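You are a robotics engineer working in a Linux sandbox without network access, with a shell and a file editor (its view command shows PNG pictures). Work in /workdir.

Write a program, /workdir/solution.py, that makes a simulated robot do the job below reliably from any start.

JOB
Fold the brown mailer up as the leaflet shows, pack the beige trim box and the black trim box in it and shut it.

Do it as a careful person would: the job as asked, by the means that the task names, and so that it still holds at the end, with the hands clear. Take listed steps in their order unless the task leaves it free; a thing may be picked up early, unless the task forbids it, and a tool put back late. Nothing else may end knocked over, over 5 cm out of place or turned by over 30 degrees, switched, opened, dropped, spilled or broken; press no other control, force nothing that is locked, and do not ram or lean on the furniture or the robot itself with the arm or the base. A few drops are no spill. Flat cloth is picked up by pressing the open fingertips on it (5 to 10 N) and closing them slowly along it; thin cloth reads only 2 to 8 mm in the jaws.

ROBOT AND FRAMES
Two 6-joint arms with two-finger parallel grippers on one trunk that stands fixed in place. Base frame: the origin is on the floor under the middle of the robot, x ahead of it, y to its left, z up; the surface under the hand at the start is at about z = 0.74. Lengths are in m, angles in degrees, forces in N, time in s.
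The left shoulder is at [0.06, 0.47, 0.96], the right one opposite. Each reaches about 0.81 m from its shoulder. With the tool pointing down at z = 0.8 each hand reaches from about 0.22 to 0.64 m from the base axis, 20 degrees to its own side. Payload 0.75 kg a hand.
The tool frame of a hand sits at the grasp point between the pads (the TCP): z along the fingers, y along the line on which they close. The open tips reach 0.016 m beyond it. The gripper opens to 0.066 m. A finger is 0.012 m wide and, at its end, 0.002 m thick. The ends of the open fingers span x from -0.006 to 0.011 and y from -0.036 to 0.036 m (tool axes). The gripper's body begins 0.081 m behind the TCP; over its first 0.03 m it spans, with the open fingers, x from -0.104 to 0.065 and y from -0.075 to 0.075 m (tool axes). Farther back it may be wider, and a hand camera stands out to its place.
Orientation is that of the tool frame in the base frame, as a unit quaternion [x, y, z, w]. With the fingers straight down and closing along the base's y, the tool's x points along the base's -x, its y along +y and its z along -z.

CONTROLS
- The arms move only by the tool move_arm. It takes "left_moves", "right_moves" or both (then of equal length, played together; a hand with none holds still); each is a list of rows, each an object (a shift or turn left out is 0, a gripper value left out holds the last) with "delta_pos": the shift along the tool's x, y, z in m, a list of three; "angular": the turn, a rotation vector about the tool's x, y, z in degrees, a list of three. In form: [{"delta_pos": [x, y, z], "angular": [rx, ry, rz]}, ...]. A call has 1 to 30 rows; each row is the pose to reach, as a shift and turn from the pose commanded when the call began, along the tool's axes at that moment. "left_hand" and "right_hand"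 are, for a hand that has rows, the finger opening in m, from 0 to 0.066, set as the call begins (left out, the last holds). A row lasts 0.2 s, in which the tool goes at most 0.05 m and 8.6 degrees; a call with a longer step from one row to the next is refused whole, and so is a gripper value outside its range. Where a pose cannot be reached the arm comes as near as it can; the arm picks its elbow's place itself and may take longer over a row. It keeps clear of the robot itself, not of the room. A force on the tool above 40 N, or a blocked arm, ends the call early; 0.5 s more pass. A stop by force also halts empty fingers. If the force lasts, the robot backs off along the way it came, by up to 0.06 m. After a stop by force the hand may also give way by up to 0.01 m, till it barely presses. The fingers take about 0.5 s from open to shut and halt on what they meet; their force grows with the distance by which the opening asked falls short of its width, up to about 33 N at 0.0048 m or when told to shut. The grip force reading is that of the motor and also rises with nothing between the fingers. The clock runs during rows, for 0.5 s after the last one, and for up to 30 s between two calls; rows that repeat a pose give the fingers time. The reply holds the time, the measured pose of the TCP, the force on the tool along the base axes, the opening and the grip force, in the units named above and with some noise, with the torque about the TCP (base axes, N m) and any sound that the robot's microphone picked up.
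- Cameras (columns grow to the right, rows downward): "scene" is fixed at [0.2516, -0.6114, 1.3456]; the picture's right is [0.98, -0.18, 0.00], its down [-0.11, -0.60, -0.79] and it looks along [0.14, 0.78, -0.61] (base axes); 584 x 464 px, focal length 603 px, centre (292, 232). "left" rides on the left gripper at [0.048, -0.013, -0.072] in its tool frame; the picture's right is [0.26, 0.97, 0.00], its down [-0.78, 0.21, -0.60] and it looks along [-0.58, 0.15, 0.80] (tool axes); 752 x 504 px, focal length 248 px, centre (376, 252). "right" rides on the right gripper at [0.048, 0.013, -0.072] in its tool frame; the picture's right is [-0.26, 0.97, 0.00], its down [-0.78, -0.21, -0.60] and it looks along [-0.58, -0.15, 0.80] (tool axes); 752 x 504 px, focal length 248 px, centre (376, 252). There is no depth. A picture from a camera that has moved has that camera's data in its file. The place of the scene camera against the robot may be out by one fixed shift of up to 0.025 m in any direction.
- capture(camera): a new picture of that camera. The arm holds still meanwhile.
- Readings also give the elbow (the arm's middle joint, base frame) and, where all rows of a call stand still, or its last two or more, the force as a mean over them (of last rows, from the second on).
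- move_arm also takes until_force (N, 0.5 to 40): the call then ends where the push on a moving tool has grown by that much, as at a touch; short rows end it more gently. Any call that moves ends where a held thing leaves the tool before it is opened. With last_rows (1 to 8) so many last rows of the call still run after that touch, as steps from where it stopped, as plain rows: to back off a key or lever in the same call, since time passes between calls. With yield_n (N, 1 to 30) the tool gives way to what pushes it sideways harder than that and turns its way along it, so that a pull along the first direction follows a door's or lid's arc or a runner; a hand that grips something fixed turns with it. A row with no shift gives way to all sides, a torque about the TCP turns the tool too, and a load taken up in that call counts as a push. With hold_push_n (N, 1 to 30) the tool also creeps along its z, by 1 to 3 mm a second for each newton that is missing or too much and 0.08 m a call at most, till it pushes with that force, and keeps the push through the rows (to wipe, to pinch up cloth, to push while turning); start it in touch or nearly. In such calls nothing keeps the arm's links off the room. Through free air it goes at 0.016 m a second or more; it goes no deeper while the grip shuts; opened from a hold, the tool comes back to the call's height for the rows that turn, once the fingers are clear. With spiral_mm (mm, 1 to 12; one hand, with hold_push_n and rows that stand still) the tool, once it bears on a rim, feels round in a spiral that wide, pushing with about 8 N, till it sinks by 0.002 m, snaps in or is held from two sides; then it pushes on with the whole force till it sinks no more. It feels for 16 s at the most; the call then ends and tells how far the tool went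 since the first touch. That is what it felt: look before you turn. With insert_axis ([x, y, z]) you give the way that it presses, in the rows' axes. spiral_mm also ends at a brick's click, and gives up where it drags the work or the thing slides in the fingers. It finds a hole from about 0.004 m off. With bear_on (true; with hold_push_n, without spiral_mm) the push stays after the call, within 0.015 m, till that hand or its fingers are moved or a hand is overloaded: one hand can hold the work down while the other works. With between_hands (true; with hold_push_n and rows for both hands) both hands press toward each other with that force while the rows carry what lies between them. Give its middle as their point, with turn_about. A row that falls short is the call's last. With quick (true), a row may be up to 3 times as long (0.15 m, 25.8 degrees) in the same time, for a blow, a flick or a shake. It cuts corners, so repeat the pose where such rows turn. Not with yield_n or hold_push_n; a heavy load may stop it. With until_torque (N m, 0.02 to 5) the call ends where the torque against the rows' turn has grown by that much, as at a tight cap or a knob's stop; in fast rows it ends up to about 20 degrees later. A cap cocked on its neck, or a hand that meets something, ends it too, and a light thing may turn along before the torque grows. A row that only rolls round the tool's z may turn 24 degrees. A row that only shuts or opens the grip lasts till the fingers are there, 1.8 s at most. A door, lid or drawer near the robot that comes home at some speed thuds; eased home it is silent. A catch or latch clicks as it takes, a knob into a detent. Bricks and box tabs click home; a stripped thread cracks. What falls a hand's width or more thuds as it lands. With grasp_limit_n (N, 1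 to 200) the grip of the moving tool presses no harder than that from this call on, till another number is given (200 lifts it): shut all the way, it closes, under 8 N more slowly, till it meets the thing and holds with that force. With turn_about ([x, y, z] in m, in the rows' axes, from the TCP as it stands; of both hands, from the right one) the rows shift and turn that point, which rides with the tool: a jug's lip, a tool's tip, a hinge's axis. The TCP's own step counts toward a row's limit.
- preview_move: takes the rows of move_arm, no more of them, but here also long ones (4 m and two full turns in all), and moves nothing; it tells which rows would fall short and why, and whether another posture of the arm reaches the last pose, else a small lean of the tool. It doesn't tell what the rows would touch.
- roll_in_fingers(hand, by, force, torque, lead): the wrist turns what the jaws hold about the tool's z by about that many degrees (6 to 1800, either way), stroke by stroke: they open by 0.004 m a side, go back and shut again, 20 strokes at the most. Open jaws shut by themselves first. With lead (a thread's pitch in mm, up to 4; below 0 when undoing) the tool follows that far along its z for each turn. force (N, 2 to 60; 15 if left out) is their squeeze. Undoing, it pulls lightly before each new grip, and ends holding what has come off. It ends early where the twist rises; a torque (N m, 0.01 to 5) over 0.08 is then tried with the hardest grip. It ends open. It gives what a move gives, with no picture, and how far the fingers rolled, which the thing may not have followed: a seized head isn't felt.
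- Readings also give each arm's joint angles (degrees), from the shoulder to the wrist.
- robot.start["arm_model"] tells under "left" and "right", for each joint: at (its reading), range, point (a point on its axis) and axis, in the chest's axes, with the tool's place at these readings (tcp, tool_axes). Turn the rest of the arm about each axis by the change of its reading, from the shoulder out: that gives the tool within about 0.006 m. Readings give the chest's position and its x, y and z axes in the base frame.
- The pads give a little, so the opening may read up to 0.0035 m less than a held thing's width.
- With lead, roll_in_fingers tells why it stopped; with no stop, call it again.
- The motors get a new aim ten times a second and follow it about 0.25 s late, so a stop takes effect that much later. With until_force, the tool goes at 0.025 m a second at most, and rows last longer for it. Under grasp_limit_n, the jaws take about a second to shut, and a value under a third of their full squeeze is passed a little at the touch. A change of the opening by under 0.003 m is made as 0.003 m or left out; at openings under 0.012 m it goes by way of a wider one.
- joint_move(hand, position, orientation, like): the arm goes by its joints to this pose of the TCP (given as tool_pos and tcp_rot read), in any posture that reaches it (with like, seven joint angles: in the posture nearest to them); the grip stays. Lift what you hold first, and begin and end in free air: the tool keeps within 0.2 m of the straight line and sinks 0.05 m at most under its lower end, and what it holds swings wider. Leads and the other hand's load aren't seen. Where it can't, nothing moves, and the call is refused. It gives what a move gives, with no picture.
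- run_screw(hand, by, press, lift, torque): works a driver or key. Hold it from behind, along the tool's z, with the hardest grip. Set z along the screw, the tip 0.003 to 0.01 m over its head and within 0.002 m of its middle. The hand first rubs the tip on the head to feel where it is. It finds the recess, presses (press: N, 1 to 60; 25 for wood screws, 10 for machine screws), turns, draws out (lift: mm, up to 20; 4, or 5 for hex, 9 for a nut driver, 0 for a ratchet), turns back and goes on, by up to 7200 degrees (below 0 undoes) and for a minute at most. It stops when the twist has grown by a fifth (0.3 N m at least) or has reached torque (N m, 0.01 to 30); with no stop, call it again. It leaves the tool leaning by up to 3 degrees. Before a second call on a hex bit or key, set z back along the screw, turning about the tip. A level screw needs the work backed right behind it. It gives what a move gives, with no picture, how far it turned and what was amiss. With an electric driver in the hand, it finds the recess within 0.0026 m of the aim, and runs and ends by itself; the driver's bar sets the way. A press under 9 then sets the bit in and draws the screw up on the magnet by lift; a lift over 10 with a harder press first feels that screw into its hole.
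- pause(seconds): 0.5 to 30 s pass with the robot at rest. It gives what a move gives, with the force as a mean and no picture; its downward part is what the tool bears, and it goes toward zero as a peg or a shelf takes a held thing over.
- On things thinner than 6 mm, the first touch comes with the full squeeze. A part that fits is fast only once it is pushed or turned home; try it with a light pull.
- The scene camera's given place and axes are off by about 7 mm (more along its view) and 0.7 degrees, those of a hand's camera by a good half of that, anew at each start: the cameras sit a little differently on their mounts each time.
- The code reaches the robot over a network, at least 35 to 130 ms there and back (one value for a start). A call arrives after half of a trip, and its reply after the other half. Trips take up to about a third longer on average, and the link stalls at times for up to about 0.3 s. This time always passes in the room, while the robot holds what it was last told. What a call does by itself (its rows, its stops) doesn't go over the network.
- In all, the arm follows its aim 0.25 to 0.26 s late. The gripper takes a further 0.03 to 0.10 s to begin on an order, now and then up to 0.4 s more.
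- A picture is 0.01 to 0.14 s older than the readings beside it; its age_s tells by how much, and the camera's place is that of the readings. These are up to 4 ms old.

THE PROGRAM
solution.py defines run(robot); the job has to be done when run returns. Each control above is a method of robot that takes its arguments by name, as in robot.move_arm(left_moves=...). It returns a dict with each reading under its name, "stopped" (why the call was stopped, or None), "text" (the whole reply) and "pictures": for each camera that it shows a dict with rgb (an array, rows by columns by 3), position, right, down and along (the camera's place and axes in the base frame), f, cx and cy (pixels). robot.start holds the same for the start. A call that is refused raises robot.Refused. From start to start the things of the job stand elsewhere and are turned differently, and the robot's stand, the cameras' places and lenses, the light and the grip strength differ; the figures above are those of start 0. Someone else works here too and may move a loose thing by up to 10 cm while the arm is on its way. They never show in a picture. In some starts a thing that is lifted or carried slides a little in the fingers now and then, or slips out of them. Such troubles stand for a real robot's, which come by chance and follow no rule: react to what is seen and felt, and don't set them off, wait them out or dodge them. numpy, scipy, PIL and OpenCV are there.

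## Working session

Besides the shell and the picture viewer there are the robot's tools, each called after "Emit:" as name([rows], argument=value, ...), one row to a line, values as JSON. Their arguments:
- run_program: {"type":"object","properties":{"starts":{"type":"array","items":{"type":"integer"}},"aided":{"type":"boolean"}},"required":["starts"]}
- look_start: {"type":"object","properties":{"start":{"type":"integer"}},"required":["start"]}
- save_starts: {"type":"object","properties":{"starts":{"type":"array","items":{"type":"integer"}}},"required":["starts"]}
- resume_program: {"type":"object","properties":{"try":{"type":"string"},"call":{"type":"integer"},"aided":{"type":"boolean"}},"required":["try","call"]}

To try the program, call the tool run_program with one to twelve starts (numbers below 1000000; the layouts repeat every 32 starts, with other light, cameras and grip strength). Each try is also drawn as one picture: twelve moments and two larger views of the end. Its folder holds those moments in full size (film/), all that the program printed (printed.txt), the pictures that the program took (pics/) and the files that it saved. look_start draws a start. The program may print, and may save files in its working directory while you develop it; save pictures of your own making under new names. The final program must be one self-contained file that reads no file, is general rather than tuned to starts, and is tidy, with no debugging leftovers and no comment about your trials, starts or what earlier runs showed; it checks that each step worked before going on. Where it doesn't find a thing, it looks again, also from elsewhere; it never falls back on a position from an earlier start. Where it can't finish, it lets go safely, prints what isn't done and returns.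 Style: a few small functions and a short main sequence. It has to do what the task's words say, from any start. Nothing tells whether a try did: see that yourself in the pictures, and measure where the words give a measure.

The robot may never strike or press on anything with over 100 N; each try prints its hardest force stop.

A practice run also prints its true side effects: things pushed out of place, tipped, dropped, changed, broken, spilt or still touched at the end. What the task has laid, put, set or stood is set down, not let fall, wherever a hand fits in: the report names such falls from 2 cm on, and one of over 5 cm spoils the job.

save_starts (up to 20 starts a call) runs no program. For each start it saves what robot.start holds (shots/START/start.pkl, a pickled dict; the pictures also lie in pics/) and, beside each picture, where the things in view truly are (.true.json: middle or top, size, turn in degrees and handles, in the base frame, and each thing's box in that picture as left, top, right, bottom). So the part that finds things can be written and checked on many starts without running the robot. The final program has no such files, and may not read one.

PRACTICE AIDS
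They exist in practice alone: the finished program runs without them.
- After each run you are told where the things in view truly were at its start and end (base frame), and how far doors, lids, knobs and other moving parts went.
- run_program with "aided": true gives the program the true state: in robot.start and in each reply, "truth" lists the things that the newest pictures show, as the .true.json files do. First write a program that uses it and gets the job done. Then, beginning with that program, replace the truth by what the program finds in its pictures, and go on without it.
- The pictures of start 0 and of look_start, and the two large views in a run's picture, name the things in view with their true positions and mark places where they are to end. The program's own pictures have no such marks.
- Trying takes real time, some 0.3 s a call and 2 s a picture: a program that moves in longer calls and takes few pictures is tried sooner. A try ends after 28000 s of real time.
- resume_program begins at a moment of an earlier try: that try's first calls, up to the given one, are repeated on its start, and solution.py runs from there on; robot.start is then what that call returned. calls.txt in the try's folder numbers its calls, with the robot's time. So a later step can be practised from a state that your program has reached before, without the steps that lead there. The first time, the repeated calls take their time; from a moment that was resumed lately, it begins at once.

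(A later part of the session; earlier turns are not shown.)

Emit:
look_start(start=42)

```text
t: 0.0
left_tool_pos: [0.3332, 0.1176, 0.9832]
left_tcp_rot: [0.003, 1.0, 0.009, -0.006]
left_wrist_force: [0.6, -0.1, 0.3]
left_torque: [-0.03, 0.05, -0.01]
left_opening: 0.066
left_gripper_force: 0.1
left_joint angles: [52.3, 18.8, 0.0, 79.2, 0.0, 83.2, 52.0]
left_elbow: [0.154, 0.3491, 1.225]
right_tool_pos: [0.4602, -0.271, 0.9689]
right_tcp_rot: [0.002, 1.0, -0.005, -0.009]
right_wrist_force: [0.0, -0.3, 0.5]
right_torque: [-0.01, 0.01, 0.01]
right_opening: 0.066
right_gripper_force: 0.0
right_joint angles: [26.5, 19.5, 0.0, 80.9, -0.1, 80.9, 26.6]
right_elbow: [0.2002, -0.3999, 1.2231]
chest position: [-0.0002, -0.0001, 0.96]
chest axes: [[1.0, -0.0002, 0.0], [0.0002, 1.0, 0.0], [0.0, 0.0, 1.0]]
pictures: runs/118_start42/pics/000_scene.png, runs/118_start42/pics/000_right.png, runs/118_start42/pics/000_left.png
```

```bash
cd /workdir; ls; ls src; wc src/*; ls runs/118_start42/pics runs/117_start42 runs/117_start42/film
```

```text
__pycache__
cal006.pkl
dev
dry.py
dry2.py
ed.py
fm.pkl
lib.py
mk.sh
mont.py
o.sh
old
opt.py
pics
plot.py
reachstat.py
rs.sh
runs
s.sh
shots
show.py
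solution.py
src
src_bak1
src_bak2
src_bak3
start0
t1.py
t10.py
t11.py
t12.py
t13.py
t14.py
t15.py
t16.py
t17.py
t18.py
t2.py
t3.py
t4.py
t5.py
t6.py
t7.py
t8.py
t9.py
_state.py
a_geometry.py
b_sight.py
b_things.py
c_arms.py
d_job.py
dbg.py
e_steps.py
f_boxes.py
g_lid.py
h_main.py
x1.py
x2.py
x_cal.py
x_cal2.py
x_srv.py
     1     39  10817 src/_state.py
   200   1005   7408 src/a_geometry.py
   279   1717  14067 src/b_sight.py
    85    515   4273 src/b_things.py
   284   1565  13755 src/c_arms.py
   164    839   7185 src/d_job.py
   153    867  11346 src/dbg.py
   362   2151  15916 src/e_steps.py
   234   1247   9611 src/f_boxes.py
   137    740   5637 src/g_lid.py
    19     80    731 src/h_main.py
     1      0      1 src/x1.py
     2      5     57 src/x2.py
    21     52   1521 src/x_cal.py
    23     59   1750 src/x_cal2.py
    12     29    692 src/x_srv.py
  1977  10910 104767 total
runs/117_start42:
calls.txt
film
film.png
out.txt
pics
pics.pkl
printed.txt
solution.py
states.pkl

runs/117_start42/film:
00_0s.png
01_0s.png
02_0s.png
03_0s.png
04_0s.png
05_0s.png
06_4s.png
07_4s.png
08_4s.png
09_4s.png
10_4s.png
11_4s.png

runs/118_start42/pics:
000_left.json
000_left.png
000_right.json
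000_right.png
000_scene.json
000_scene.png
```

```bash
cd /workdir; cat src/a_geometry.py src/c_arms.py src/d_job.py src/h_main.py src/dbg.py
```

```text
"""Folds the brown mailer, packs the two trim boxes in it and shuts it.

Lengths are in mm, angles in degrees and forces in N. The mailer's frame has its
origin on the table under the middle of the base, u to the right, v towards the
lid and w up. A frame is a 4 x 4 matrix.
"""
import re
from collections import namedtuple
from contextlib import suppress

import cv2
import numpy as np
from scipy.ndimage import map_coordinates
from scipy.optimize import differential_evolution, least_squares
from scipy.spatial.transform import Rotation

TABLE = 740.0
CARD = 2.6
HANDS = ("left", "right")
SIDE = {"left": -1, "right": 1}
OTHER = {"left": "right", "right": "left"}


class Missed(Exception):
    """A try at a step went wrong; it may be tried again."""


class Stuck(Exception):
    """The job cannot be finished."""


# ---------------------------------------------------------------- geometry

def cos(angle):
    return np.cos(np.radians(angle))


def sin(angle):
    return np.sin(np.radians(angle))


def turn(x=0, y=0, z=0):
    """The rotation matrix of a rotation vector."""
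    return cv2.Rodrigues(np.radians([x, y, z]))[0]


def turn_of(axes):
    """The rotation vector of a rotation matrix."""
    return Rotation.from_matrix(axes).as_rotvec(degrees=True)


def frame(origin=(0, 0, 0), axes=np.eye(3)):
    result = np.eye(4)
    result[:3, :3], result[:3, 3] = axes, origin
    return result


def nudge(twist):
    """The frame of a small shift and turn."""
    return frame(twist[:3], turn(*twist[3:]))


def part_way(a, b, share):
    """The frame that lies this share of the way from one to another."""
    step = np.linalg.inv(a) @ b
    return a @ nudge(np.concatenate([step[:3, 3], turn_of(step[:3, :3])]) * share)


def on_table(x, y, yaw):
    return frame((x, y, TABLE), turn(z=yaw))


def place(where, points):
    return np.asarray(points, float) @ where[:3, :3].T + where[:3, 3]


def unit(vectors):
    return vectors / (np.linalg.norm(vectors, axis=-1, keepdims=True) + 1e-9)


# ---------------------------------------------------------------- the arms' kinematics

UPPER_ARM, FOREARM, HAND = np.array([59.55, 0, 300]), 300.0, 199.7


def shoulder(hand):
    return np.array([60.0, -470 * SIDE[hand], 960])


def chain(hand, joints):
    """The tool's frame, and a point on and the direction of each joint's axis."""
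    s = SIDE[hand]
    swing = turn(z=s * joints[0])
    upper = swing @ turn(y=joints[1])
    fore = upper @ turn(y=joints[2])
    twist = fore @ turn(z=s * joints[3])
    bend = twist @ turn(y=joints[4])
    elbow = shoulder(hand) + upper @ UPPER_ARM
    wrist = elbow + fore[:, 2] * FOREARM
    tool = frame(wrist + bend[:, 2] * HAND, bend @ turn(z=s * joints[5]))
    points = [shoulder(hand)] * 2 + [elbow] + [wrist] * 3
    axes = [(0, 0, s), swing[:, 1], swing[:, 1], s * fore[:, 2], twist[:, 1], s * bend[:, 2]]
    return tool, np.array(points), np.array(axes)


def joints_for(hand, tool):
    """The joint angles that give this tool frame, or None if it is out of reach."""
    s, upper = SIDE[hand], np.linalg.norm(UPPER_ARM)
    x, y, z = wrist = place(tool, (0, 0, -HAND)) - shoulder(hand)
    span = np.linalg.norm(wrist)
    if span >= upper + FOREARM:
        return None
    crank = np.arctan2(UPPER_ARM[0], UPPER_ARM[2])
    at_shoulder = np.arccos((upper ** 2 + span ** 2 - FOREARM ** 2) / (2 * upper * span))
    at_elbow = np.arccos((upper ** 2 + FOREARM ** 2 - span ** 2) / (2 * upper * FOREARM))
    q1, q2, q3 = np.degrees([np.arctan2(y, x), np.arctan2(np.hypot(x, y), z) - at_shoulder - crank,
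                             np.pi - at_elbow + crank])
    m = (turn(z=q1) @ turn(y=q2 + q3)).T @ tool[:3, :3]
    q4, q5, q6 = np.degrees([np.arctan2(m[1, 2], m[0, 2]), np.arccos(min(m[2, 2], 1)), np.arctan2(m[2, 1], -m[2, 0])])
    return np.array([s * q1, q2, q3, s * q4, q5, s * q6])


# ---------------------------------------------------------------- the mailer

Panel = namedtuple("Panel", "parent outward crease outline")


def die_cut():
    """The panels of the flat blank; each hangs on its parent by a crease at that distance along outward."""
    def across(half):
        return half + [(-u, v) for u, v in half[::-1]]

    def along(half):
        return half + [(u, -v) for u, v in half[::-1]]

    tuck = [(72.5, 221.7), (72.5, 257), (70.8, 265.3), (66, 272.4), (58.5, 277.3), (50, 279)]
    front = [(85, -54.1), (85, -116.5), (9.5, -116.5), (8.2, -111.7), (4.7, -108.3)]
    wing = [(77, 215), (130, 196), (130, 165), (122.5, 152.5), (112, 140.5), (101, 130), (89, 122.5), (77, 119)]
    ear = [(85, 115), (108, 114), (133.5, 99.5), (133.5, 61), (130, 57), (85, 57)]
    inner = [(158, 51.5), (217.5, 48), (217.5, 39), (221, 37), (221, 20), (217.5, 18)]
    panels = {"base": Panel(None, None, 0, across([(88.2, 54.1), (88.2, -54.1)])),
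              "front": Panel("base", (0, -1), 54.1, across(front)),
              "back": Panel("base", (0, 1), 54.1, across([(85, 117.1), (85, 54.1)])),
              "lid": Panel("back", (0, 1), 117.1, across([(77, 221.7), (77, 117.1)])),
              "tuck": Panel("lid", (0, 1), 221.7, across(tuck))}
    for side, s in SIDE.items():
        for name, parent, crease, outline in (
                ("wing", "lid", 77, wing), ("back ear", "back", 85, ear),
                ("front ear", "front", 85, [(u, -v) for u, v in ear]),
                ("outer", "base", 88.2, along([(88.2, 55), (151.3, 55)])),
                ("top", f"{side} outer", 151.3, along([(151.3, 51.5), (158, 51.5)])),
                ("inner", f"{side} top", 158, along(inner))):
            panels[f"{side} {name}"] = Panel(parent, (s, 0), crease, [(s * u, v) for u, v in outline])
    return panels


PANELS = die_cut()


def folded(angles):
    """Each panel's frame in the mailer's frame, with the creases at these angles."""
    frames = {"base": np.eye(4)}
    for name, panel in list(PANELS.items())[1:]:
        (u, v), angle = panel.outward, angles.get(name, 0)
        hinge, axes = np.array([u * panel.crease, v * panel.crease, CARD / 2]), turn(v * angle, -u * angle)
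        frames[name] = frames[panel.parent] @ frame(hinge - axes @ hinge, axes)
    return frames


def rim_of(outline, spacing=4):
    """Points along an outline, and the way along it at each, so that the inside lies to the left."""
    corners = np.array(outline, np.float32)
    if cv2.contourArea(corners, oriented=True) < 0:
        corners = corners[::-1]
    points, ways = [], []
    for a, b in zip(corners, np.roll(corners, -1, axis=0)):
        count = int(np.linalg.norm(b - a) / spacing)
        points += [(*(a + (b - a) * (i + 0.5) / count), CARD / 2) for i in range(count)]
        ways += [(*unit(b - a), 0)] * count
    return np.array(points), np.array(ways)


RIMS = {name: rim_of(panel.outline) for name, panel in PANELS.items()}
FACES = {name: np.array([[(u, v, w) for u, v in panel.outline] for w in (0, CARD)]) for name, panel in PANELS.items()}


def blank_map():
    """The number of the panel at each mm of the flat blank, or -1."""
    labels = np.full((601, 601), -1, np.int32)
    for number, panel in enumerate(PANELS.values()):
        cv2.fillPoly(labels, [np.round(np.add(panel.outline, 300)).astype(np.int32)], number)
    return labels


BLANK = blank_map()


def panel_at(points):
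    cells = np.clip(points[..., :2] + 300.5, 0, 600).astype(int)
    return BLANK[cells[..., 1], cells[..., 0]]


# ---------------------------------------------------------------- moving

STIFFNESS = np.array([80, 230, 235, 50, 70, 28.0])  # of the joints, in N m / rad
FRICTION = np.array([0.27, 0.1, 0.45, 0.17, 0.18, 0.33])  # by how much each joint trails its aim
LOAD_FRICTION = np.array([0, 0.085, 0, 0, 0, 0])  # and how that grows with each N m that it bears
DOWN = np.array([[0, -1, 0], [-1, 0, 0], [0, 0, -1.0]])
NO_PUSH = (0, 0, 0)
OPEN = 66

# A fingertip's place, the tool's axes, the push to exert, and how far along the tool's y that fingertip lies.
Goal = namedtuple("Goal", "point axes push y", defaults=(NO_PUSH, 0))


def tilted(lean=0, pitch=0, roll=0, swing=0):
    """Tool axes in the mailer's frame: the wrist leans to +u and pitches to -v; unrolled, the jaws shut along u."""
    return turn(z=swing) @ turn(x=pitch) @ turn(y=lean) @ DOWN @ turn(z=roll)


def fingertip(y=0):
    return np.array([2.5, y, 16])


def tool_at(goal):
    return frame(goal.point - goal.axes @ fingertip(goal.y), goal.axes)


def moved(where, goal):
    return Goal(place(where, goal.point), where[:3, :3] @ goal.axes, where[:3, :3] @ goal.push, goal.y)


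def shifted(goal, u=0, v=0, w=0, push=NO_PUSH):
    return Goal(np.add(goal.point, (u, v, w)), goal.axes, push, goal.y)


def strides(a, b):
    """How many of the longest rows lie between two tool frames."""
    step = np.linalg.inv(a) @ b
    return max(np.linalg.norm(step[:3, 3]) / 48, np.linalg.norm(turn_of(step[:3, :3])) / 8.3)


def weight_moments(hand, joints):
    """The moment of the arm's own weight about each joint, in N m."""
    tool, points, axes = chain(hand, joints)
    masses = ((0.9, points[2], 2), (0.5, points[3], 3), (0.7, place(tool, (-15, 0, -105)), 6))
    return sum(0.00981 * kg * np.cross(at - points, axes)[:, 2] * (np.arange(6) < count) for kg, at, count in masses)


class Arm:
    """One arm: what is known of its errors, and where it was last sent."""

    def __init__(self, hand, start):
        self.hand, self.reading = hand, start
        self.zero = np.zeros(6)  # true joint angles less those read
        self.mount = np.linalg.inv(self.read_tool()) @ camera_of(start["pictures"][hand])
        self.servo = np.tile([0, -0.4, 1], (6, 1))  # for each joint: offset, share of the weight, scale of the friction
        self.doubt = np.tile(np.diag([0.25, 0.15, 0.25]) ** 2, (6, 1, 1))
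        self.heading = np.zeros(6)
        self.skew = 0.0  # the lean at which both open fingertips are level
        self.pictures, self.bright = 0, 0  # how many it took, and in how many each pixel showed more than a finger
        self.casts = []
        self.restart()

    def restart(self):
        """Takes the measured pose for the aim."""
        self.sent, self.joints = self.read_tool(), self.read_joints()
        self.give, self.push = np.zeros(6), np.zeros(3)

    def read_tool(self):
        axes = Rotation.from_quat(self.reading[f"{self.hand}_tcp_rot"]).as_matrix()
        return frame(np.array(self.reading[f"{self.hand}_tool_pos"]) * 1000, axes)

    def read_joints(self):
        return np.delete(self.reading[f"{self.hand}_joint angles"], 2)

    def opening(self):
        return self.reading[f"{self.hand}_opening"] * 1000

    def tool(self):
        return chain(self.hand, self.read_joints() + self.zero)[0]

    def aim(self):
        return chain(self.hand, self.joints + self.zero)[0]

    def solve(self, tool):
        joints = joints_for(self.hand, tool)
        if joints is None:
            raise Missed(f"the {self.hand} hand cannot reach")
        return joints - self.zero

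    def between(self, goal, share):
        """The goal that lies this share of the way from the present aim to another."""
        aim = self.aim()
        axes = aim[:3, :3] @ turn(*turn_of(aim[:3, :3].T @ goal.axes) * share)
        point = place(aim, fingertip(goal.y))
        return Goal(point + (goal.point - point) * share, axes, self.push + (goal.push - self.push) * share, goal.y)

    def rows_needed(self, goal, step):
        aim = self.aim()
        distance = np.linalg.norm(goal.point - place(aim, fingertip(goal.y)))
        angle = np.linalg.norm(turn_of(aim[:3, :3].T @ goal.axes))
        swing = abs(self.solve(tool_at(goal)) - self.joints).max()
        return max(distance / step, angle / 6, min(swing, 120) / 8, np.linalg.norm(goal.push - self.push) / 3.5)

    def lag_terms(self):
        load = weight_moments(self.hand, self.joints)
        friction = self.heading * (FRICTION + LOAD_FRICTION * abs(load))
        return np.column_stack([np.ones(6), np.degrees(load / STIFFNESS), friction])

    def learn(self):
        """Learns from where the joints came to rest in free air (a Kalman filter for each)."""
        terms = self.lag_terms()
        self.doubt[:, 0, 0] += 0.1 ** 2
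        spread = np.einsum("jab,jb->ja", self.doubt, terms)
        gain = spread / (np.sum(spread * terms, axis=1, keepdims=True) + 0.15 ** 2)
        self.servo = self.servo + gain * np.clip(self.joints - self.read_joints(), -1.2, 1.2)[:, None]
        self.doubt = self.doubt - gain[:, :, None] * spread[:, None]
        self.joints = self.read_joints()

    def command(self, goal):
        """Advances the aim to a goal, and gives the pose to send for it, allowing for softness and friction."""
        joints = self.solve(tool_at(goal))
        _, points, axes = chain(self.hand, joints + self.zero)
        give = np.degrees(np.cross(axes, goal.point - points) @ goal.push / 1000 / STIFFNESS)
        self.heading = np.clip(self.heading + (joints + give - self.joints - self.give) / 0.12, -1, 1)
        self.joints, self.give, self.push = joints, give, goal.push
        return chain(self.hand, joints + give + np.sum(self.servo * self.lag_terms(), axis=1))[0]


class Robot:
    """Both arms. Goals are given in the frame `where`, which is the mailer's once that is found."""

    def __init__(self, robot):
        self.robot, self.where = robot, on_table(0, 0, -90)
        self.clicks, self.carrying, self.busy = 0, False, "left"
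        self.arms = {hand: Arm(hand, robot.start) for hand in HANDS}

    def call(self, control, **arguments):
        try:
            reply = getattr(self.robot, control)(**arguments)
        except self.robot.Refused as refusal:
            raise Missed(str(refusal)) from refusal
        self.clicks += reply["text"].count("click")
        for arm in self.arms.values():
            arm.reading = reply
        return reply

    def anchor(self, hand):
        """Makes the commanded pose, from which all rows are counted, the measured one."""
        arm = self.arms[hand]
        arm.sent = arm.read_tool()
        with suppress(Missed):
            self.call("joint_move", hand=hand, position=list(arm.sent[:3, 3] / 1000),
                      orientation=list(Rotation.from_matrix(arm.sent[:3, :3]).as_quat()),
                      like=list(arm.reading[f"{hand}_joint angles"]))

    def pause(self, seconds=1):
        self.call("pause", seconds=seconds)

    def picture(self, hand):
        arm = self.arms[hand]
        view = View(self.robot.capture(camera=hand)["pictures"][hand], arm.tool() @ arm.mount, arm.casts)
        arm.pictures, arm.bright = arm.pictures + 1, arm.bright + np.uint16((view.clear | view.card) & ~view.dark)
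        view.unhidden = cv2.erode(np.uint8(arm.bright > 0.12 * arm.pictures), np.ones((5, 5))) > 0
        return view

    def tip(self, hand, y=0):
        """Where a fingertip truly is."""
        return place(np.linalg.inv(self.where) @ self.arms[hand].tool(), fingertip(y))

    def aim(self, hand, y=0):
< truncated lines 373-585 >
...e.point[0] > 250 and hand == "right":
            job.move(hand, *[Goal((u, 215, 260), here.axes) for u in (here.point[0], 200)])
    for hand in HANDS:
        job.park(hand)


def find_blank(job):
    views = job.views()
    match = Match(views, job.mailer, dict(x=60, y=100, yaw=25), [1.5] * 6).search()
    job.believe(match.state())


def sight_blank(job, hand):
    """Where a hand's camera is against the flat blank, if the blank shows well."""
    job.pause(0.5)
    match = Match([job.picture(hand)], job.mailer, {}, [20] * 3 + [4] * 3)
    for start in (match.scan, match.search):
        start().refine((30, 20, 12, 12, 7, 7, 4, 4, 3, 3, 2, 2))
        if match.share > 0.8 and match.count > 70:
            doubt = np.linalg.inv(match.weight)[-6:, -6:] + np.diag([0.3] * 3 + [0.06] * 3) ** 2
            return [Sighting(hand, job.arms[hand].read_joints(), np.linalg.inv(job.where) @ match.camera(0, match.best),
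                             np.linalg.inv(np.linalg.cholesky(doubt)))]
    return []


def fit_errors(job, sightings):
    """Fits the blank's place and each arm's joint and camera errors; True if they explain the sightings."""
    usual = np.tile([3] * 6 + [4] * 3 + [0.3] * 3, 2)

    def misfit(values):
        errors, back = dict(zip(HANDS, values[3:].reshape(2, 12))), np.linalg.inv(on_table(*values[:3]))
        parts = []
        for hand, joints, camera, whitener in sightings:
            tool = chain(hand, joints + errors[hand][:6])[0]
            gap = np.linalg.inv(camera) @ back @ tool @ job.arms[hand].mount @ nudge(errors[hand][6:])
            parts.append(whitener @ np.concatenate([gap[:3, 3], turn_of(gap[:3, :3])]))
        return np.concatenate(parts + [values[3:] / usual])

    fit = least_squares(misfit, np.concatenate([job.pose(), np.zeros(24)]), loss="soft_l1", f_scale=2)
    if np.percentile(abs(fit.fun), 90) > 4:
        return False
    for arm, errors in zip(job.arms.values(), fit.x[3:].reshape(2, 12)):
        arm.zero, arm.mount = errors[:6], arm.mount @ nudge(errors[6:])
    job.believe(dict(zip(POSE, fit.x)))
    return True


def calibrate(job):
    """Learns where the fingertips and cameras truly are, from pictures of the flat blank."""
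    for _ in range(3):
        find_blank(job)
        for hand in HANDS:
            job.park(hand)
        sightings = []
        for hand, s in SIDE.items():
            for lean, pitch, roll, distance, v in SURVEY:
                axes = tilted(s * lean, pitch, s * roll)
                job.travel(hand, job.within_reach(hand, job.square(Goal((0, v, 0) - distance * axes[:, 2], axes))))
                sightings += sight_blank(job, hand)
            job.park(hand)
            sightings += sight_blank(job, hand)
        if all(sum(one.hand == hand for one in sightings) >= 7 for hand in HANDS) and fit_errors(job, sightings):
            return
    raise Stuck("the flat mailer was not found")


# ---------------------------------------------------------------- the job

STAGES = (("come to the table", come_forward), ("find the mailer", calibrate), ("make room", clear_table),
          ("raise the front and back walls", raise_walls), ("fold the ears in", fold_ears),
          ("roll the side walls in", fold_sides), ("pack the trim boxes", pack), ("shut the lid", close))


def run(robot):
    job = Job(robot)
    for number, (_, stage) in enumerate(STAGES):
        try:
            stage(job)
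        except (Missed, Stuck) as trouble:
            job.withdraw()
            print(f"Stopped: {trouble}. Not done: {', '.join(name for name, _ in STAGES[number:])}.")
            return
    print("The mailer is shut.")


# ---- development harness
DRY=False
LAYOUTS=[(292, 108, -54, -330), (408, 197, -64, -230), (251, 39, -76, -330), (311, 169, -79, -280), (288, 56, -59, -330), (348, 153, -80, -280), (332, 98, -100, -380), (318, 105, -125, -330), (422, 200, -85, -280), (322, 83, -81, -280), (282, 125, -121, -330), (296, 89, -114, -380), (338, 80, -84, -330), (311, 225, -110, -230), (362, 132, -70, -330), (331, 123, -84, -330), (264, 39, -70, -430), (256, 90, -75, -380), (350, 3, -99, -430), (251, 96, -116, -280), (275, 54, -91, -380), (328, 49, -63, -380), (342, 136, -69, -280), (341, 137, -81, -330), (327, 186, -81, -280), (309, 178, -60, -280), (293, 254, -103, -230), (310, 184, -79, -280), (398, 156, -76, -280), (276, 192, -100, -230), (321, -24, -93, -430), (356, 139, -114, -330)]
import pickle, sys, time, zlib
from scipy.ndimage import distance_transform_edt
np.set_printoptions(suppress=True,precision=2,linewidth=200)
_f=open('out.txt','w')
def log(*a): print(*a,file=_f,flush=True)
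def fmt(v,n=0): return '('+' '.join(f'{x:.{n}f}'.replace('-0','0') if abs(x)<.5*10**-n else f'{x:.{n}f}' for x in v)+')'
NAMES={'front wall':'front','back wall':'back','lid':'lid','tuck flap':'tuck'}
for _s in HANDS:
    for _k,_v in {'front ear':'front ear','back ear':'back ear','outer wall':'outer','wall top':'top','inner wall':'inner','lid wing':'wing'}.items(): NAMES[f'{_s} {_k}']=f'{_s} {_v}'
def short(n): return n if ' ' not in n else ''.join(w[0] for w in n.split()[1:-1])+n.split()[-1]+n[0].upper()
def _prism(secs,step=6):
    out=[]
    for (z0,*a),(z1,*b) in zip(secs,secs[1:]):
        for t in np.linspace(0,1,int(abs(z1-z0)/step)+2):
            x0,x1,y0,y1=np.array(a)*(1-t)+np.array(b)*t; X,Y=np.meshgrid(np.linspace(x0,x1,int(abs(x1-x0)/step)+2),np.linspace(y0,y1,int(abs(y1-y0)/step)+2)); m=np.ones(X.shape,bool)
            if 0<t<1: m[1:-1,1:-1]=0
            out.append(np.c_[X[m],Y[m],X[m]*0+z0+(z1-z0)*t])
    return np.vstack(out)
_FING=_prism([(16,-3.5,8.5,0,2),(-40,-21,25,5,24),(-60,-26,28,6,27),(-81,-18,20,6,26)])
_PARTS={'rail':_prism([(-81,-28,28,-76,76),(-105,-28,28,-76,76)]),'body':_prism([(-105,-38,22,-25,25),(-165,-38,25,-32,32),(-225,-25,25,-35,35)],9),'d405':_prism([(-98,-104,-80,-25,25),(-122,-112,-40,-25,25),(-142,-85,-40,-25,25)])}
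_CAM=_prism([(-72,50,62,-10,10),(-84,25,67,-12,12),(-95,25,58,-12,12)])
_SDF={}
for _n,_p in PANELS.items():
    _m=np.zeros((700,700),'u1'); cv2.fillPoly(_m,[np.round(np.array(_p.outline)+350).astype('i4')],1); _SDF[_n]=distance_transform_edt(1-_m).astype('f4')
def handpts(h,tool,g):
    d=dict(_PARTS,cam=_CAM+[0,13*SIDE[h],0],fing=np.vstack([(_FING+[0,g/2,0])*[1,k,1] for k in (1,-1)])); return {k:place(tool,v) for k,v in d.items()}
def gap(pts,F):
    best=(99,'')
    for n,w in F.items():
        q=(pts-w[:3,3])@w[:3,:3]; q=q[abs(q[:,2]-1.3)<22]
        if len(q):
            i=np.clip(np.round(q[:,:2]+350).astype(int),0,699); best=min(best,(np.hypot(_SDF[n][i[:,1],i[:,0]],np.maximum(abs(q[:,2]-1.3)-1.3,0)).min(),n))
    return best
def near(h,tools,g,state,fingers,other=None,edge=None,margin=0):
    F=panel_frames([state.get(k,0) for k in STATE]); o={}
    for tool in tools:
        d=handpts(h,tool,g); a=np.vstack(list(d.values()))
        for k,v in d.items():
            if k=='fing' and not fingers: continue
            t,n=min(gap(v,F),(v[:,2].min()-740,'table')); o[f'{k}/{short(n)}']=min(t,o.get(f'{k}/{short(n)}',99))
        o['trunk']=min(o.get('trunk',99),np.linalg.norm(np.maximum(a[:,[0,2]]-[170,840],0),axis=1).min()-8)
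        if edge: o['rack']=min(o.get('rack',99),np.hypot(np.maximum(385-a[:,0],0),np.maximum(a[:,1]-edge+18,0)).min()-8)
        if other is not None: o['hand']=min(o.get('hand',99),other.query(a[::4],distance_upper_bound=40)[0].min()-10)
    return ' '.join(f'{k}:{v:.0f}' for k,v in o.items() if v<(margin or (7 if fingers else 3)))
class Spy:
    def __init__(s,robot):
        s._r=robot; s.kept={}; s.start=robot.start; s.Refused=robot.Refused; s.n=0; s.job=None; s.true={}; s.shown={}; s.boxes=[]; s.tilt=0; s.pics=[]; s.states={}; s.seen=set(); s.rows={h:[] for h in HANDS}; s.gauge=np.zeros(3); s.bad=0
        s.upd(robot.start); s.first=[s.true.get(k,0) for k in STATE[:3]]
        if 'SAVED' in globals(): s.start=dict(s.start,pictures={h:dict(right=[1,0,0],down=[0,1,0],along=[0,0,1],position=[0,0,0]) for h in HANDS})
    def upd(s,r):
        if 'truth' in r: s.seen=set()
        new=[b for b in r.get('truth',[]) if b['name']=='trim box']
        if len(new)==1 and len(s.boxes)==2: new=new+[max(s.boxes,key=lambda b:np.hypot(*np.subtract(b['centre'],new[0]['centre'])[:2]))]
        elif len(new)==1 and len(s.boxes)==1 and np.hypot(*np.subtract(s.boxes[0]['centre'],new[0]['centre'])[:2])>.03: new=new+s.boxes
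        if new: s.boxes=new
        for t in r.get('truth',[]):
            if t['name']=='brown mailer': s.true.update(x=t['centre'][0]*1000,y=t['centre'][1]*1000,yaw=t['yaw']); s.tilt=t['tilt']; s.seen|={'x','y','yaw'}
            if 'now' in t and t['name'][13:] in NAMES: s.true[NAMES[t['name'][13:]]]=t['now']; s.seen.add(NAMES[t['name'][13:]])
    def changes(s):
        now=dict(s.true,tilt=s.tilt); o={k:v for k,v in now.items() if abs(v-s.shown.get(k,0))>1.4}; s.shown.update(o)
        return ' '.join(f'{short(k)}={v:.0f}' for k,v in o.items())
    def who(s):
        f=sys._getframe(2); o=[]
        while f:
            if f.f_code.co_name not in ('call','send','play','move','picture','pause','<module>','<lambda>','run','main') and f.f_code.co_filename==sys._getframe().f_code.co_filename: o.append(f.f_code.co_name)
            f=f.f_back
        return '<'.join(o[:2])
    def extra(s,r): return [l for l in r['text'].split('\n') if l and not any(l.startswith(p) for p in ('t:','left_','right_','chest','left joints','right joints','stops so'))]
    def state(s):
        if not s.true: return s.job.mailer
        return {**s.job.mailer,**s.true,**{k:s.true[k]+d for k,d in zip(STATE,s.gauge)}}
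    def move_arm(s,**k):
        from scipy.spatial import cKDTree
        r=s._r.move_arm(**k); s.n+=1; s.upd(r); b=s.job; who=s.who()
        for a in b.arms.values(): a.reading=r
        for h in HANDS:
            if h+'_moves' not in k: continue
            a=b.arms[h]; y=getattr(a,'y',0); tip=b.tip(h,y); g=a.opening(); n=len(k[h+'_moves']); rows,s.rows[h]=s.rows[h][:n],s.rows[h][n:]
            e=tip-place(np.linalg.inv(b.where)@(rows[-1][0] if rows else a.aim()),fingertip(y)); free=who.startswith('travel'); o=b.arms[OTHER[h]]
            c=near(h,[t for t,_ in rows[::2]]+[a.tool()] if free else [a.tool()],g,s.state(),free,cKDTree(np.vstack(list(handpts(o.hand,o.tool(),o.opening()).values()))[::3]),getattr(b,'edge',None))
            Q=np.array([q for _,q in rows]+[a.joints]); lim=Q[:,4].min()<10 or Q[:,4].max()>122 or abs(Q[:,[3,5]]).max()>170 or Q[:,1].min()<-100
            ch=s.changes(); ex=s.extra(r)+(['H'+fmt(b.where[:3,:3].T@r[o.hand+'_wrist_force'])] if np.linalg.norm(r[o.hand+'_wrist_force'])>30 else []); dull=not(c or lim or ch or ex) and who.split('<')[0] in ('travel','reach','lift','jaws','press') and (np.linalg.norm(e)<6 or 'press' in who)
            log(f'{"." if dull else "#"}{s.n}',who,h[0],fmt(tip),'e'+fmt(e),*([] if free else ['F'+fmt(b.where[:3,:3].T@r[h+'_wrist_force'])]),*(['g%.1f'%g] if 1<g<65.5 else []),*(['q'+fmt(Q[:,3:].min(0))+fmt(Q[:,3:].max(0))] if lim else []),*ex,ch,*(['|',c] if c else []))
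        return r
    def pause(s,**k):
        r=s._r.pause(**k); s.n+=1; s.upd(r); o=s.extra(r)+[s.changes()]
        if any(o): log(f'#{s.n} pause',*o,*['g%.1f'%(r[h+'_opening']*1000) for h in HANDS if .004<r[h+'_opening']<.06])
        return r
    def joint_move(s,**k):
        r=s._r.joint_move(**k); s.n+=1; s.upd(r); s.rows={h:[] for h in HANDS}; return r
    def capture(s,camera):
        r=s._r.capture(camera=camera); s.n+=1; s.upd(r); p=r['pictures'][camera]; a=s.job.arms.get(camera)
        s.pics.append(dict(n=s.n,who=s.who(),h=camera,jpg=cv2.imencode('.png',p['rgb'])[1],pic={k:v for k,v in p.items() if k!='rgb'},true=dict(s.true),seen=set(s.seen),tilt=s.tilt,boxes=s.boxes,belief=dict(s.job.mailer),gauge=s.gauge,
            **(dict(q=a.read_joints(),camera=a.tool()@a.mount,mount=a.mount,opening=a.opening()) if a else {})))
        return r
    def keep(s,tag=''):
        j=s.job; d={k:v for k,v in j.__dict__.items() if k!='robot'}; d['arms']={h:dict(a.__dict__,reading=None) for h,a in j.arms.items()}
        s.states[s.n]=zlib.compress(pickle.dumps((d,s.true,s.n,s.gauge))); t=s.true or j.mailer; o={k:v for k,v in t.items() if abs(v-s.kept.get(k,0))>2.5}; s.kept.update(o); log(f'== {s.n}',' '.join(f'{short(k)}={v:.0f}' for k,v in o.items()),'>>',tag)
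    def load(s,j):
        s.job=j
        if 'SAVED' in globals():
            d,t,s.n,s.gauge=pickle.loads(zlib.decompress(SAVED)); s.true={**t,**s.true}; s.shown=dict(s.true); arms=d.pop('arms'); j.__dict__.update(d)
            for h in HANDS: j.arms[h].__dict__.update(arms[h]); j.arms[h].reading=s.start
    def save(s):
        pickle.dump(s.states,open('states.pkl','wb')); pickle.dump(s.pics,open('pics.pkl','wb'))
_command=Arm.command
def _cmd(self,goal):
    self.y=goal.y; r=_command(self,goal); SPY.rows[self.hand].append((self.aim(),self.joints)); return r
Arm.command=_cmd
_locate=locate
def locate(views,guesses):
    t0=time.time(); m=_locate(views,guesses); s=SPY; st=m.state(); t=s.state()
    log(f'#{s.n} look {len(views)} {m.share:.2f} {time.time()-t0:.0f}s',fmt([st[k] for k in POSE]),*(['err',fmt([st[k]-t[k] for k in POSE])] if s.true else []),*[f'{short(k)}:{st[k]:.0f}/{t[k]:.0f}' for k in CREASES if abs(st[k]-t[k])>5])
    return m
_fit_errors=fit_errors
def fit_errors(job,S):
    ok=_fit_errors(job,S)
    if ok and SPY.true: SPY.gauge=job.pose()-[SPY.true[k] for k in POSE]
    log('calibration',ok,[sum(x.hand==h for x in S) for h in HANDS],'gauge',fmt(SPY.gauge,1),*[fmt(a.zero,1) for a in job.arms.values()]); return ok
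_find_boxes=find_boxes
def find_boxes(job,count):
    B=_find_boxes(job,count); log(f'#{SPY.n} boxes edge {job.edge}',*[fmt(b) for b in B],'true',*[fmt([*np.array(b['centre'])*1000,b['yaw'],b.get('tilt',0)]) for b in SPY.boxes]); return B
_plan_carry=plan_carry
def plan_carry(*a):
    r=_plan_carry(*a); log(f'#{SPY.n} plan {r[0]:.0f}',fmt(r[1]),*r[2:]); return r
_attempt=Job.attempt
def _att(job,step,*a):
    SPY.keep(step.__name__+' '+' '.join(f'{x:g}' if np.isscalar(x) and not isinstance(x,str) else x if isinstance(x,str) else '' for x in a[:3])); _attempt(job,step,*a)
Job.attempt=_att
def print(*a,_p=print,**k):
    _p(*a,**k)
    if 'file' not in k: _p(f'!! {SPY.n}',*a,file=_f,flush=True)
FIRST,LAST=0,99
def main(job):
    for name,stage in STAGES[FIRST:LAST]:
        SPY.keep('STAGE '+name); stage(job)
    print('done')
def run(robot):
    global SPY
    SPY=Spy(robot); job=Job(SPY); SPY.load(job)
    try: main(job)
    except (Missed,Stuck) as e: print('STOPPED',repr(e))
    finally: SPY.keep('end'); SPY.save()
def stepwise():
    Robot.move=lambda s,hand,*goals,**o:[s.play({hand:[g]},**o) for g in goals] if sys._getframe(1).f_code.co_name not in ('travel','reach') else s.play({hand:goals},**o)
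_look_inside=look_inside
def look_inside(job):
    t=_look_inside(job); log(f'#{SPY.n} boxes inside {t.sum()/3600:.2f}',fmt(free_place(t) if t.sum()<5400 else ())); return t
```

```bash
cd /workdir; sed -n 168,290p src/c_arms.py; sed -n 1,105p src/d_job.py
```

```text
    def tip(self, hand, y=0):
        """Where a fingertip truly is."""
        return place(np.linalg.inv(self.where) @ self.arms[hand].tool(), fingertip(y))

    def aim(self, hand, y=0):
        """The goal that a hand was last sent to, without its push."""
        aim = np.linalg.inv(self.where) @ self.arms[hand].aim()
        return Goal(place(aim, fingertip(y)), aim[:3, :3], NO_PUSH, y)

    def within_reach(self, hand, goal):
        """The goal, with the wrist leant towards the shoulder as far as is needed to reach it."""
        home = place(np.linalg.inv(self.where), shoulder(hand))
        axis = unit(np.cross((0, 0, 1), home - goal.point))
        for angle in range(0, 46, 2):
            leant = goal._replace(axes=turn(*axis * angle) @ goal.axes)
            if np.linalg.norm(place(tool_at(leant), (0, 0, -HAND)) - home) < 580:
                break
        return leant

    def send(self, poses, opening=None, grip=200):
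        """Sends rows of poses. Card that gives way between the fingers halts them; then the rest is sent again."""
        arguments = {} if opening is None else {"grasp_limit_n": grip}
        lead_in = np.linspace(0, 1, int(max(strides(self.arms[hand].sent, poses[hand][0]) for hand in poses)) + 2)[1:-1]
        poses = {hand: [part_way(self.arms[hand].sent, part[0], share) for share in lead_in] + part
                 for hand, part in poses.items()}
        for hand, part in poses.items():
            steps = np.linalg.inv(self.arms[hand].sent) @ part
            arguments[f"{hand}_moves"] = [{"delta_pos": list(step[:3, 3] / 1000), "angular": list(turn_of(step[:3, :3]))}
                                          for step in steps]
            if opening is not None:
                arguments[f"{hand}_hand"] = min(opening, OPEN) / 1000
            self.arms[hand].sent, self.busy = part[-1], hand
        reply = self.call("move_arm", **arguments)
        if reply["stopped"]:
            done = int((re.findall(r"row (\d+)", reply["stopped"]) or [1])[0]) - 1
            aims = {hand: poses[hand][done] if hand in poses else arm.sent for hand, arm in self.arms.items()}
            for hand in HANDS:
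                self.anchor(hand)
            if "left the tool" not in reply["stopped"] or self.carrying:
                raise Missed(reply["stopped"])
            self.send({hand: [aim, aim] for hand, aim in aims.items()})
            self.send({hand: part[done:] for hand, part in poses.items()}, opening, grip)
        for hand in poses:
            if f"{hand} hand out of reach" in reply["text"]:
                self.anchor(hand)
                if strides(self.arms[hand].sent, poses[hand][-1]) > 1.2:
                    raise Missed(f"the {hand} hand fell short")

    def play(self, paths, step=30, **jaws):
        """Leads one or both hands in straight lines through their goals."""
        poses = {hand: [] for hand in paths}
        for goals in zip(*paths.values()):
            legs = [(self.arms[hand], moved(self.where, goal)) for hand, goal in zip(paths, goals)]
            count = int(max(arm.rows_needed(goal, step) for arm, goal in legs) + 0.999) or 1
            for arm, goal in legs:
                poses[arm.hand] += [arm.command(g) for g in [arm.between(goal, (i + 1) / count) for i in range(count)]]
        for first in range(0, max(map(len, poses.values())), 26):
            self.send({hand: poses[hand][first:first + 26] for hand in paths}, **jaws)

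    def move(self, hand, *goals, **options):
        self.play({hand: goals}, **options)

    def jaws(self, hand, opening, grip=200):
        self.send({hand: [self.arms[hand].sent]}, opening, grip)

    def reach(self, hand, goal, **options):
        """Goes straight to a goal in free air. Until the fingertip is there, it backs off and comes in again."""
        arm = self.arms[hand]
        learnt, came_from = arm.servo.copy(), self.aim(hand, goal.y).point - goal.point
        run_up = shifted(goal, *came_from * min(1, 15 / (np.linalg.norm(came_from) + 1)))
        for allowed, way in ((1.8, []), (1.8, [run_up]), (2.5, [run_up]), (5, [run_up])):
            self.move(hand, *way, goal, goal, **options)
            arm.learn()
            if np.linalg.norm(self.tip(hand, goal.y) - goal.point) < allowed:
                return
        arm.servo = learnt
        raise Missed(f"the {hand} hand is held up")

    def travel(self, hand, *goals, **options):
        """Goes through free air, turning each joint evenly from goal to goal."""
        arm, way, back = self.arms[hand], [], np.linalg.inv(self.where)
        joints = arm.joints
        for goal in goals:
            target = arm.solve(tool_at(moved(self.where, goal)))
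            for share in np.linspace(0, 1, int(abs(target - joints).max() / 4) + 2)[1:]:
                tool = back @ chain(hand, joints + (target - joints) * share + arm.zero)[0]
                way.append(Goal(place(tool, fingertip()), tool[:3, :3]))
            joints = target
        self.move(hand, *way, way[-1], step=35, **options)
        arm.learn()

    def bear_on(self, hand, goal, force):
        """Feels for a surface at about a goal's height, and stays pressing on it."""
        self.move(hand, shifted(goal, w=-1), step=3)
        self.move(hand, shifted(goal, w=self.tip(hand, goal.y)[2] - goal.point[2], push=(0, 0, -force)))

    def press(self, hand, goal, force, above=60):
        """Comes down on a place with the shut fingers and stays pressing on it."""
        goal = self.within_reach(hand, goal)
        self.travel(hand, shifted(goal, w=above), opening=0)
        self.reach(hand, shifted(goal, w=10))
        self.bear_on(hand, goal, force)

    def relax(self, hand):
        """Takes most of the push off, staying where the fingertip is."""
        self.move(hand, self.aim(hand)._replace(point=self.tip(hand), push=(0, 0, -3)))

    def pinch(self, hand, grip=20):
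        """Shuts the jaws on one layer of card."""
        self.jaws(hand, 0, grip)
        if not 0.7 < self.arms[hand].opening() < 5:
            raise Missed("the card is not in the jaws")

    def lift(self, hand, height=100):
        """Takes the push off and rises straight to a height."""
        here = self.aim(hand)._replace(point=self.tip(hand))
        self.move(hand, shifted(here, w=2), shifted(here, w=max(height - here.point[2], 5)))


# ---------------------------------------------------------------- keeping track

FLAT = dict.fromkeys(CREASES, 0.0)
# From where each hand looks at the flat blank to learn its errors: lean, pitch, roll, distance and the v aimed at.
SURVEY = ((0, 0, 0, 190, 40), (0, 25, 0, 170, 20), (25, -12, 30, 170, 60), (50, 15, 0, 180, 0), (50, 15, -90, 180, 30),
          (20, 0, -90, 170, 40), (10, 15, -135, 170, 20), (35, 10, 45, 160, -20), (40, 5, -45, 140, 30),
          (0, 0, -45, 130, 30), (15, 22, -90, 140, 20))
Sighting = namedtuple("Sighting", "hand joints camera whitener")


class Job(Robot):
    """The robot together with what it knows of the mailer and the table."""

    def __init__(self, robot):
        super().__init__(robot)
        self.mailer = dict(FLAT, x=340.0, y=100.0, yaw=-90.0, **{f"{side} tabs": 0 for side in SIDE})
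        self.edge = None  # the y at which the table ends on the right; a rack stands beyond
        self.home = None  # where the mailer is to lie for the present work

    def believe(self, state):
        self.mailer = {**self.mailer, **state}
        self.where = on_table(*self.pose())

    def pose(self):
        return np.array([self.mailer[name] for name in POSE])

    def lane(self):
        """The y for the flat blank that leaves room on its right for the boxes and the right hand."""
        return max(self.edge + 372, 60)

    def on(self, panel, u, v, w=0):
        """Where a point of the flat blank lies now."""
        return place(folded(self.mailer)[panel], (u, v, w))

    def square(self, goal):
        """A goal given as if the mailer lay square before the robot."""
        square = on_table(np.clip(self.mailer["x"], 330, 375), np.clip(self.mailer["y"], 0, 150), -90)
        return moved(np.linalg.inv(self.where) @ square, goal)

    def lookout(self, hand, aside=0):
        """Where a hand is out of the way and sees the whole mailer."""
        s = SIDE[hand]
        return self.square(Goal((s * (210 - aside), -70, 230 + aside), tilted(s * 15, 30 - aside / 6, 0, s * 40)))

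    def park(self, hand, *by_way_of):
        self.travel(hand, *by_way_of, self.lookout(hand))

    def views(self, hands=HANDS):
        for hand in hands:
            self.jaws(hand, OPEN)
        return [self.picture(hand) for hand in hands]

    def look(self, expected=None, hands=HANDS):
        """Finds the mailer anew, which may be as it was or as expected. If it shows badly, looks from elsewhere."""
        guesses = [self.mailer] + ([{**self.mailer, **expected}] if expected else [])
        for aside in (30, 60, 0):
            match = locate(self.views(hands), guesses)
            if match.share > 0.6:
                return self.believe(match.state())
            for hand in hands:
                self.travel(hand, self.lookout(hand, aside))
        raise Stuck("the mailer is lost from sight")

    def back_out(self, hand):
        """Lets go, draws a hand back along its fingers and parks it."""
        self.anchor(hand)
        self.arms[hand].restart()
        here = self.aim(hand)
        if np.linalg.norm(here.point - self.lookout(hand).point) > 70:
            if 0.7 < self.arms[hand].opening() < 15:
                self.jaws(hand, 30)
            back = here._replace(point=here.point - here.axes[:, 2] * np.clip(260 - here.point[2], 10, 100))
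            self.move(hand, self.within_reach(hand, back), step=15)
            self.move(hand, self.within_reach(hand, shifted(back, w=max(150 - back.point[2], 0))))
        self.park(hand)

    def withdraw(self):
        """Clears both hands from whatever they were at, the busy one first."""
        for hand in (self.busy, OTHER[self.busy]):
            for _ in range(3):
                with suppress(Missed):
                    self.back_out(hand)
                    break

    def attempt(self, step, *arguments):
        """Tries a step, and clears the hands if it goes wrong."""
        try:
            step(self, *arguments)
        except Missed as mishap:
            print(f"{step.__name__}: {mishap}")
            self.withdraw()


def come_forward(job):
    """Brings both hands from wherever they start to before the robot."""
    for hand in HANDS:
        job.anchor(hand)
        here = job.aim(hand)
        if here.point[0] > 250 and hand == "right":
            job.move(hand, *[Goal((u, 215, 260), here.axes) for u in (here.point[0], 200)])
    for hand in HANDS:
        job.park(hand)
```

View /workdir/runs/118_start42/pics/000_scene.png

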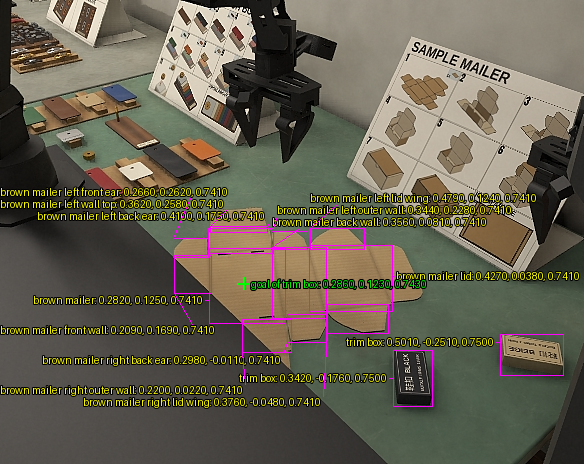

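View /workdir/runs/117_start42/film.png

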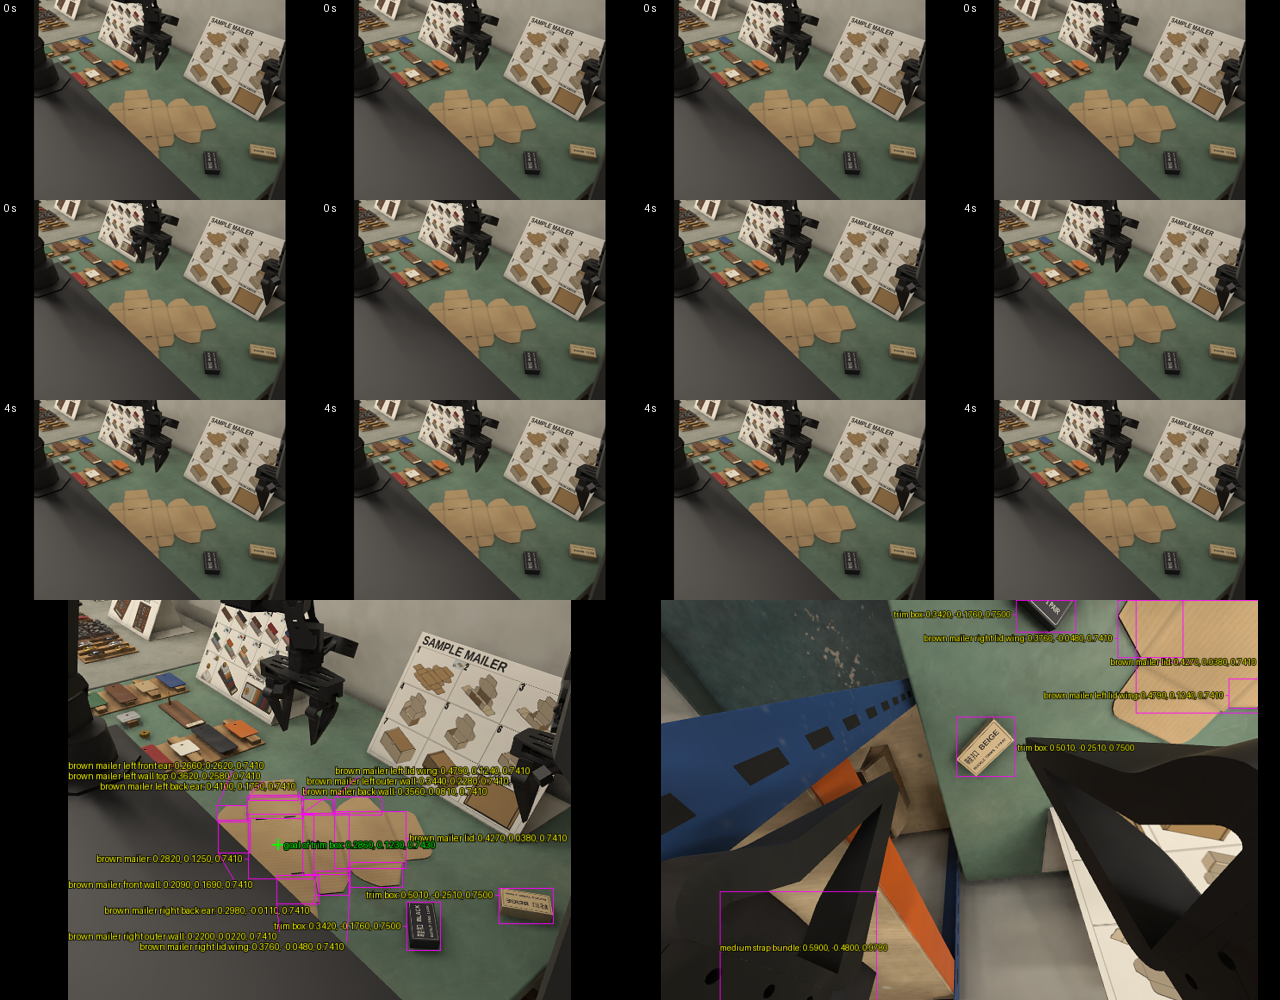

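```bash
cd /workdir; cat runs/117_start42/out.txt; cat runs/117_start42/calls.txt | cut -c1-600
```

```text
== 0 x=282 y=125 yaw=-121 >> STAGE come to the table
#3 come_forward r (272 439 209) e(72 224 -51) F(3 -2 -4) stopped in row 3 (right hand): the force on the tool passed its limit at 49 N (the readings are from after the stop); the commanded pose is now the measured one x=282 y=125 yaw=-121
!! 5 STOPPED Missed('stopped in row 3 (right hand): the force on the tool passed its limit at 49 N (the readings are from after the stop); the commanded pose is now the measured one')
== 5  >> end
1 0.8 s joint_move
2 1.5 s joint_move
3 2.7 s move_arm
4 3.4 s joint_move
5 4.2 s joint_move
```

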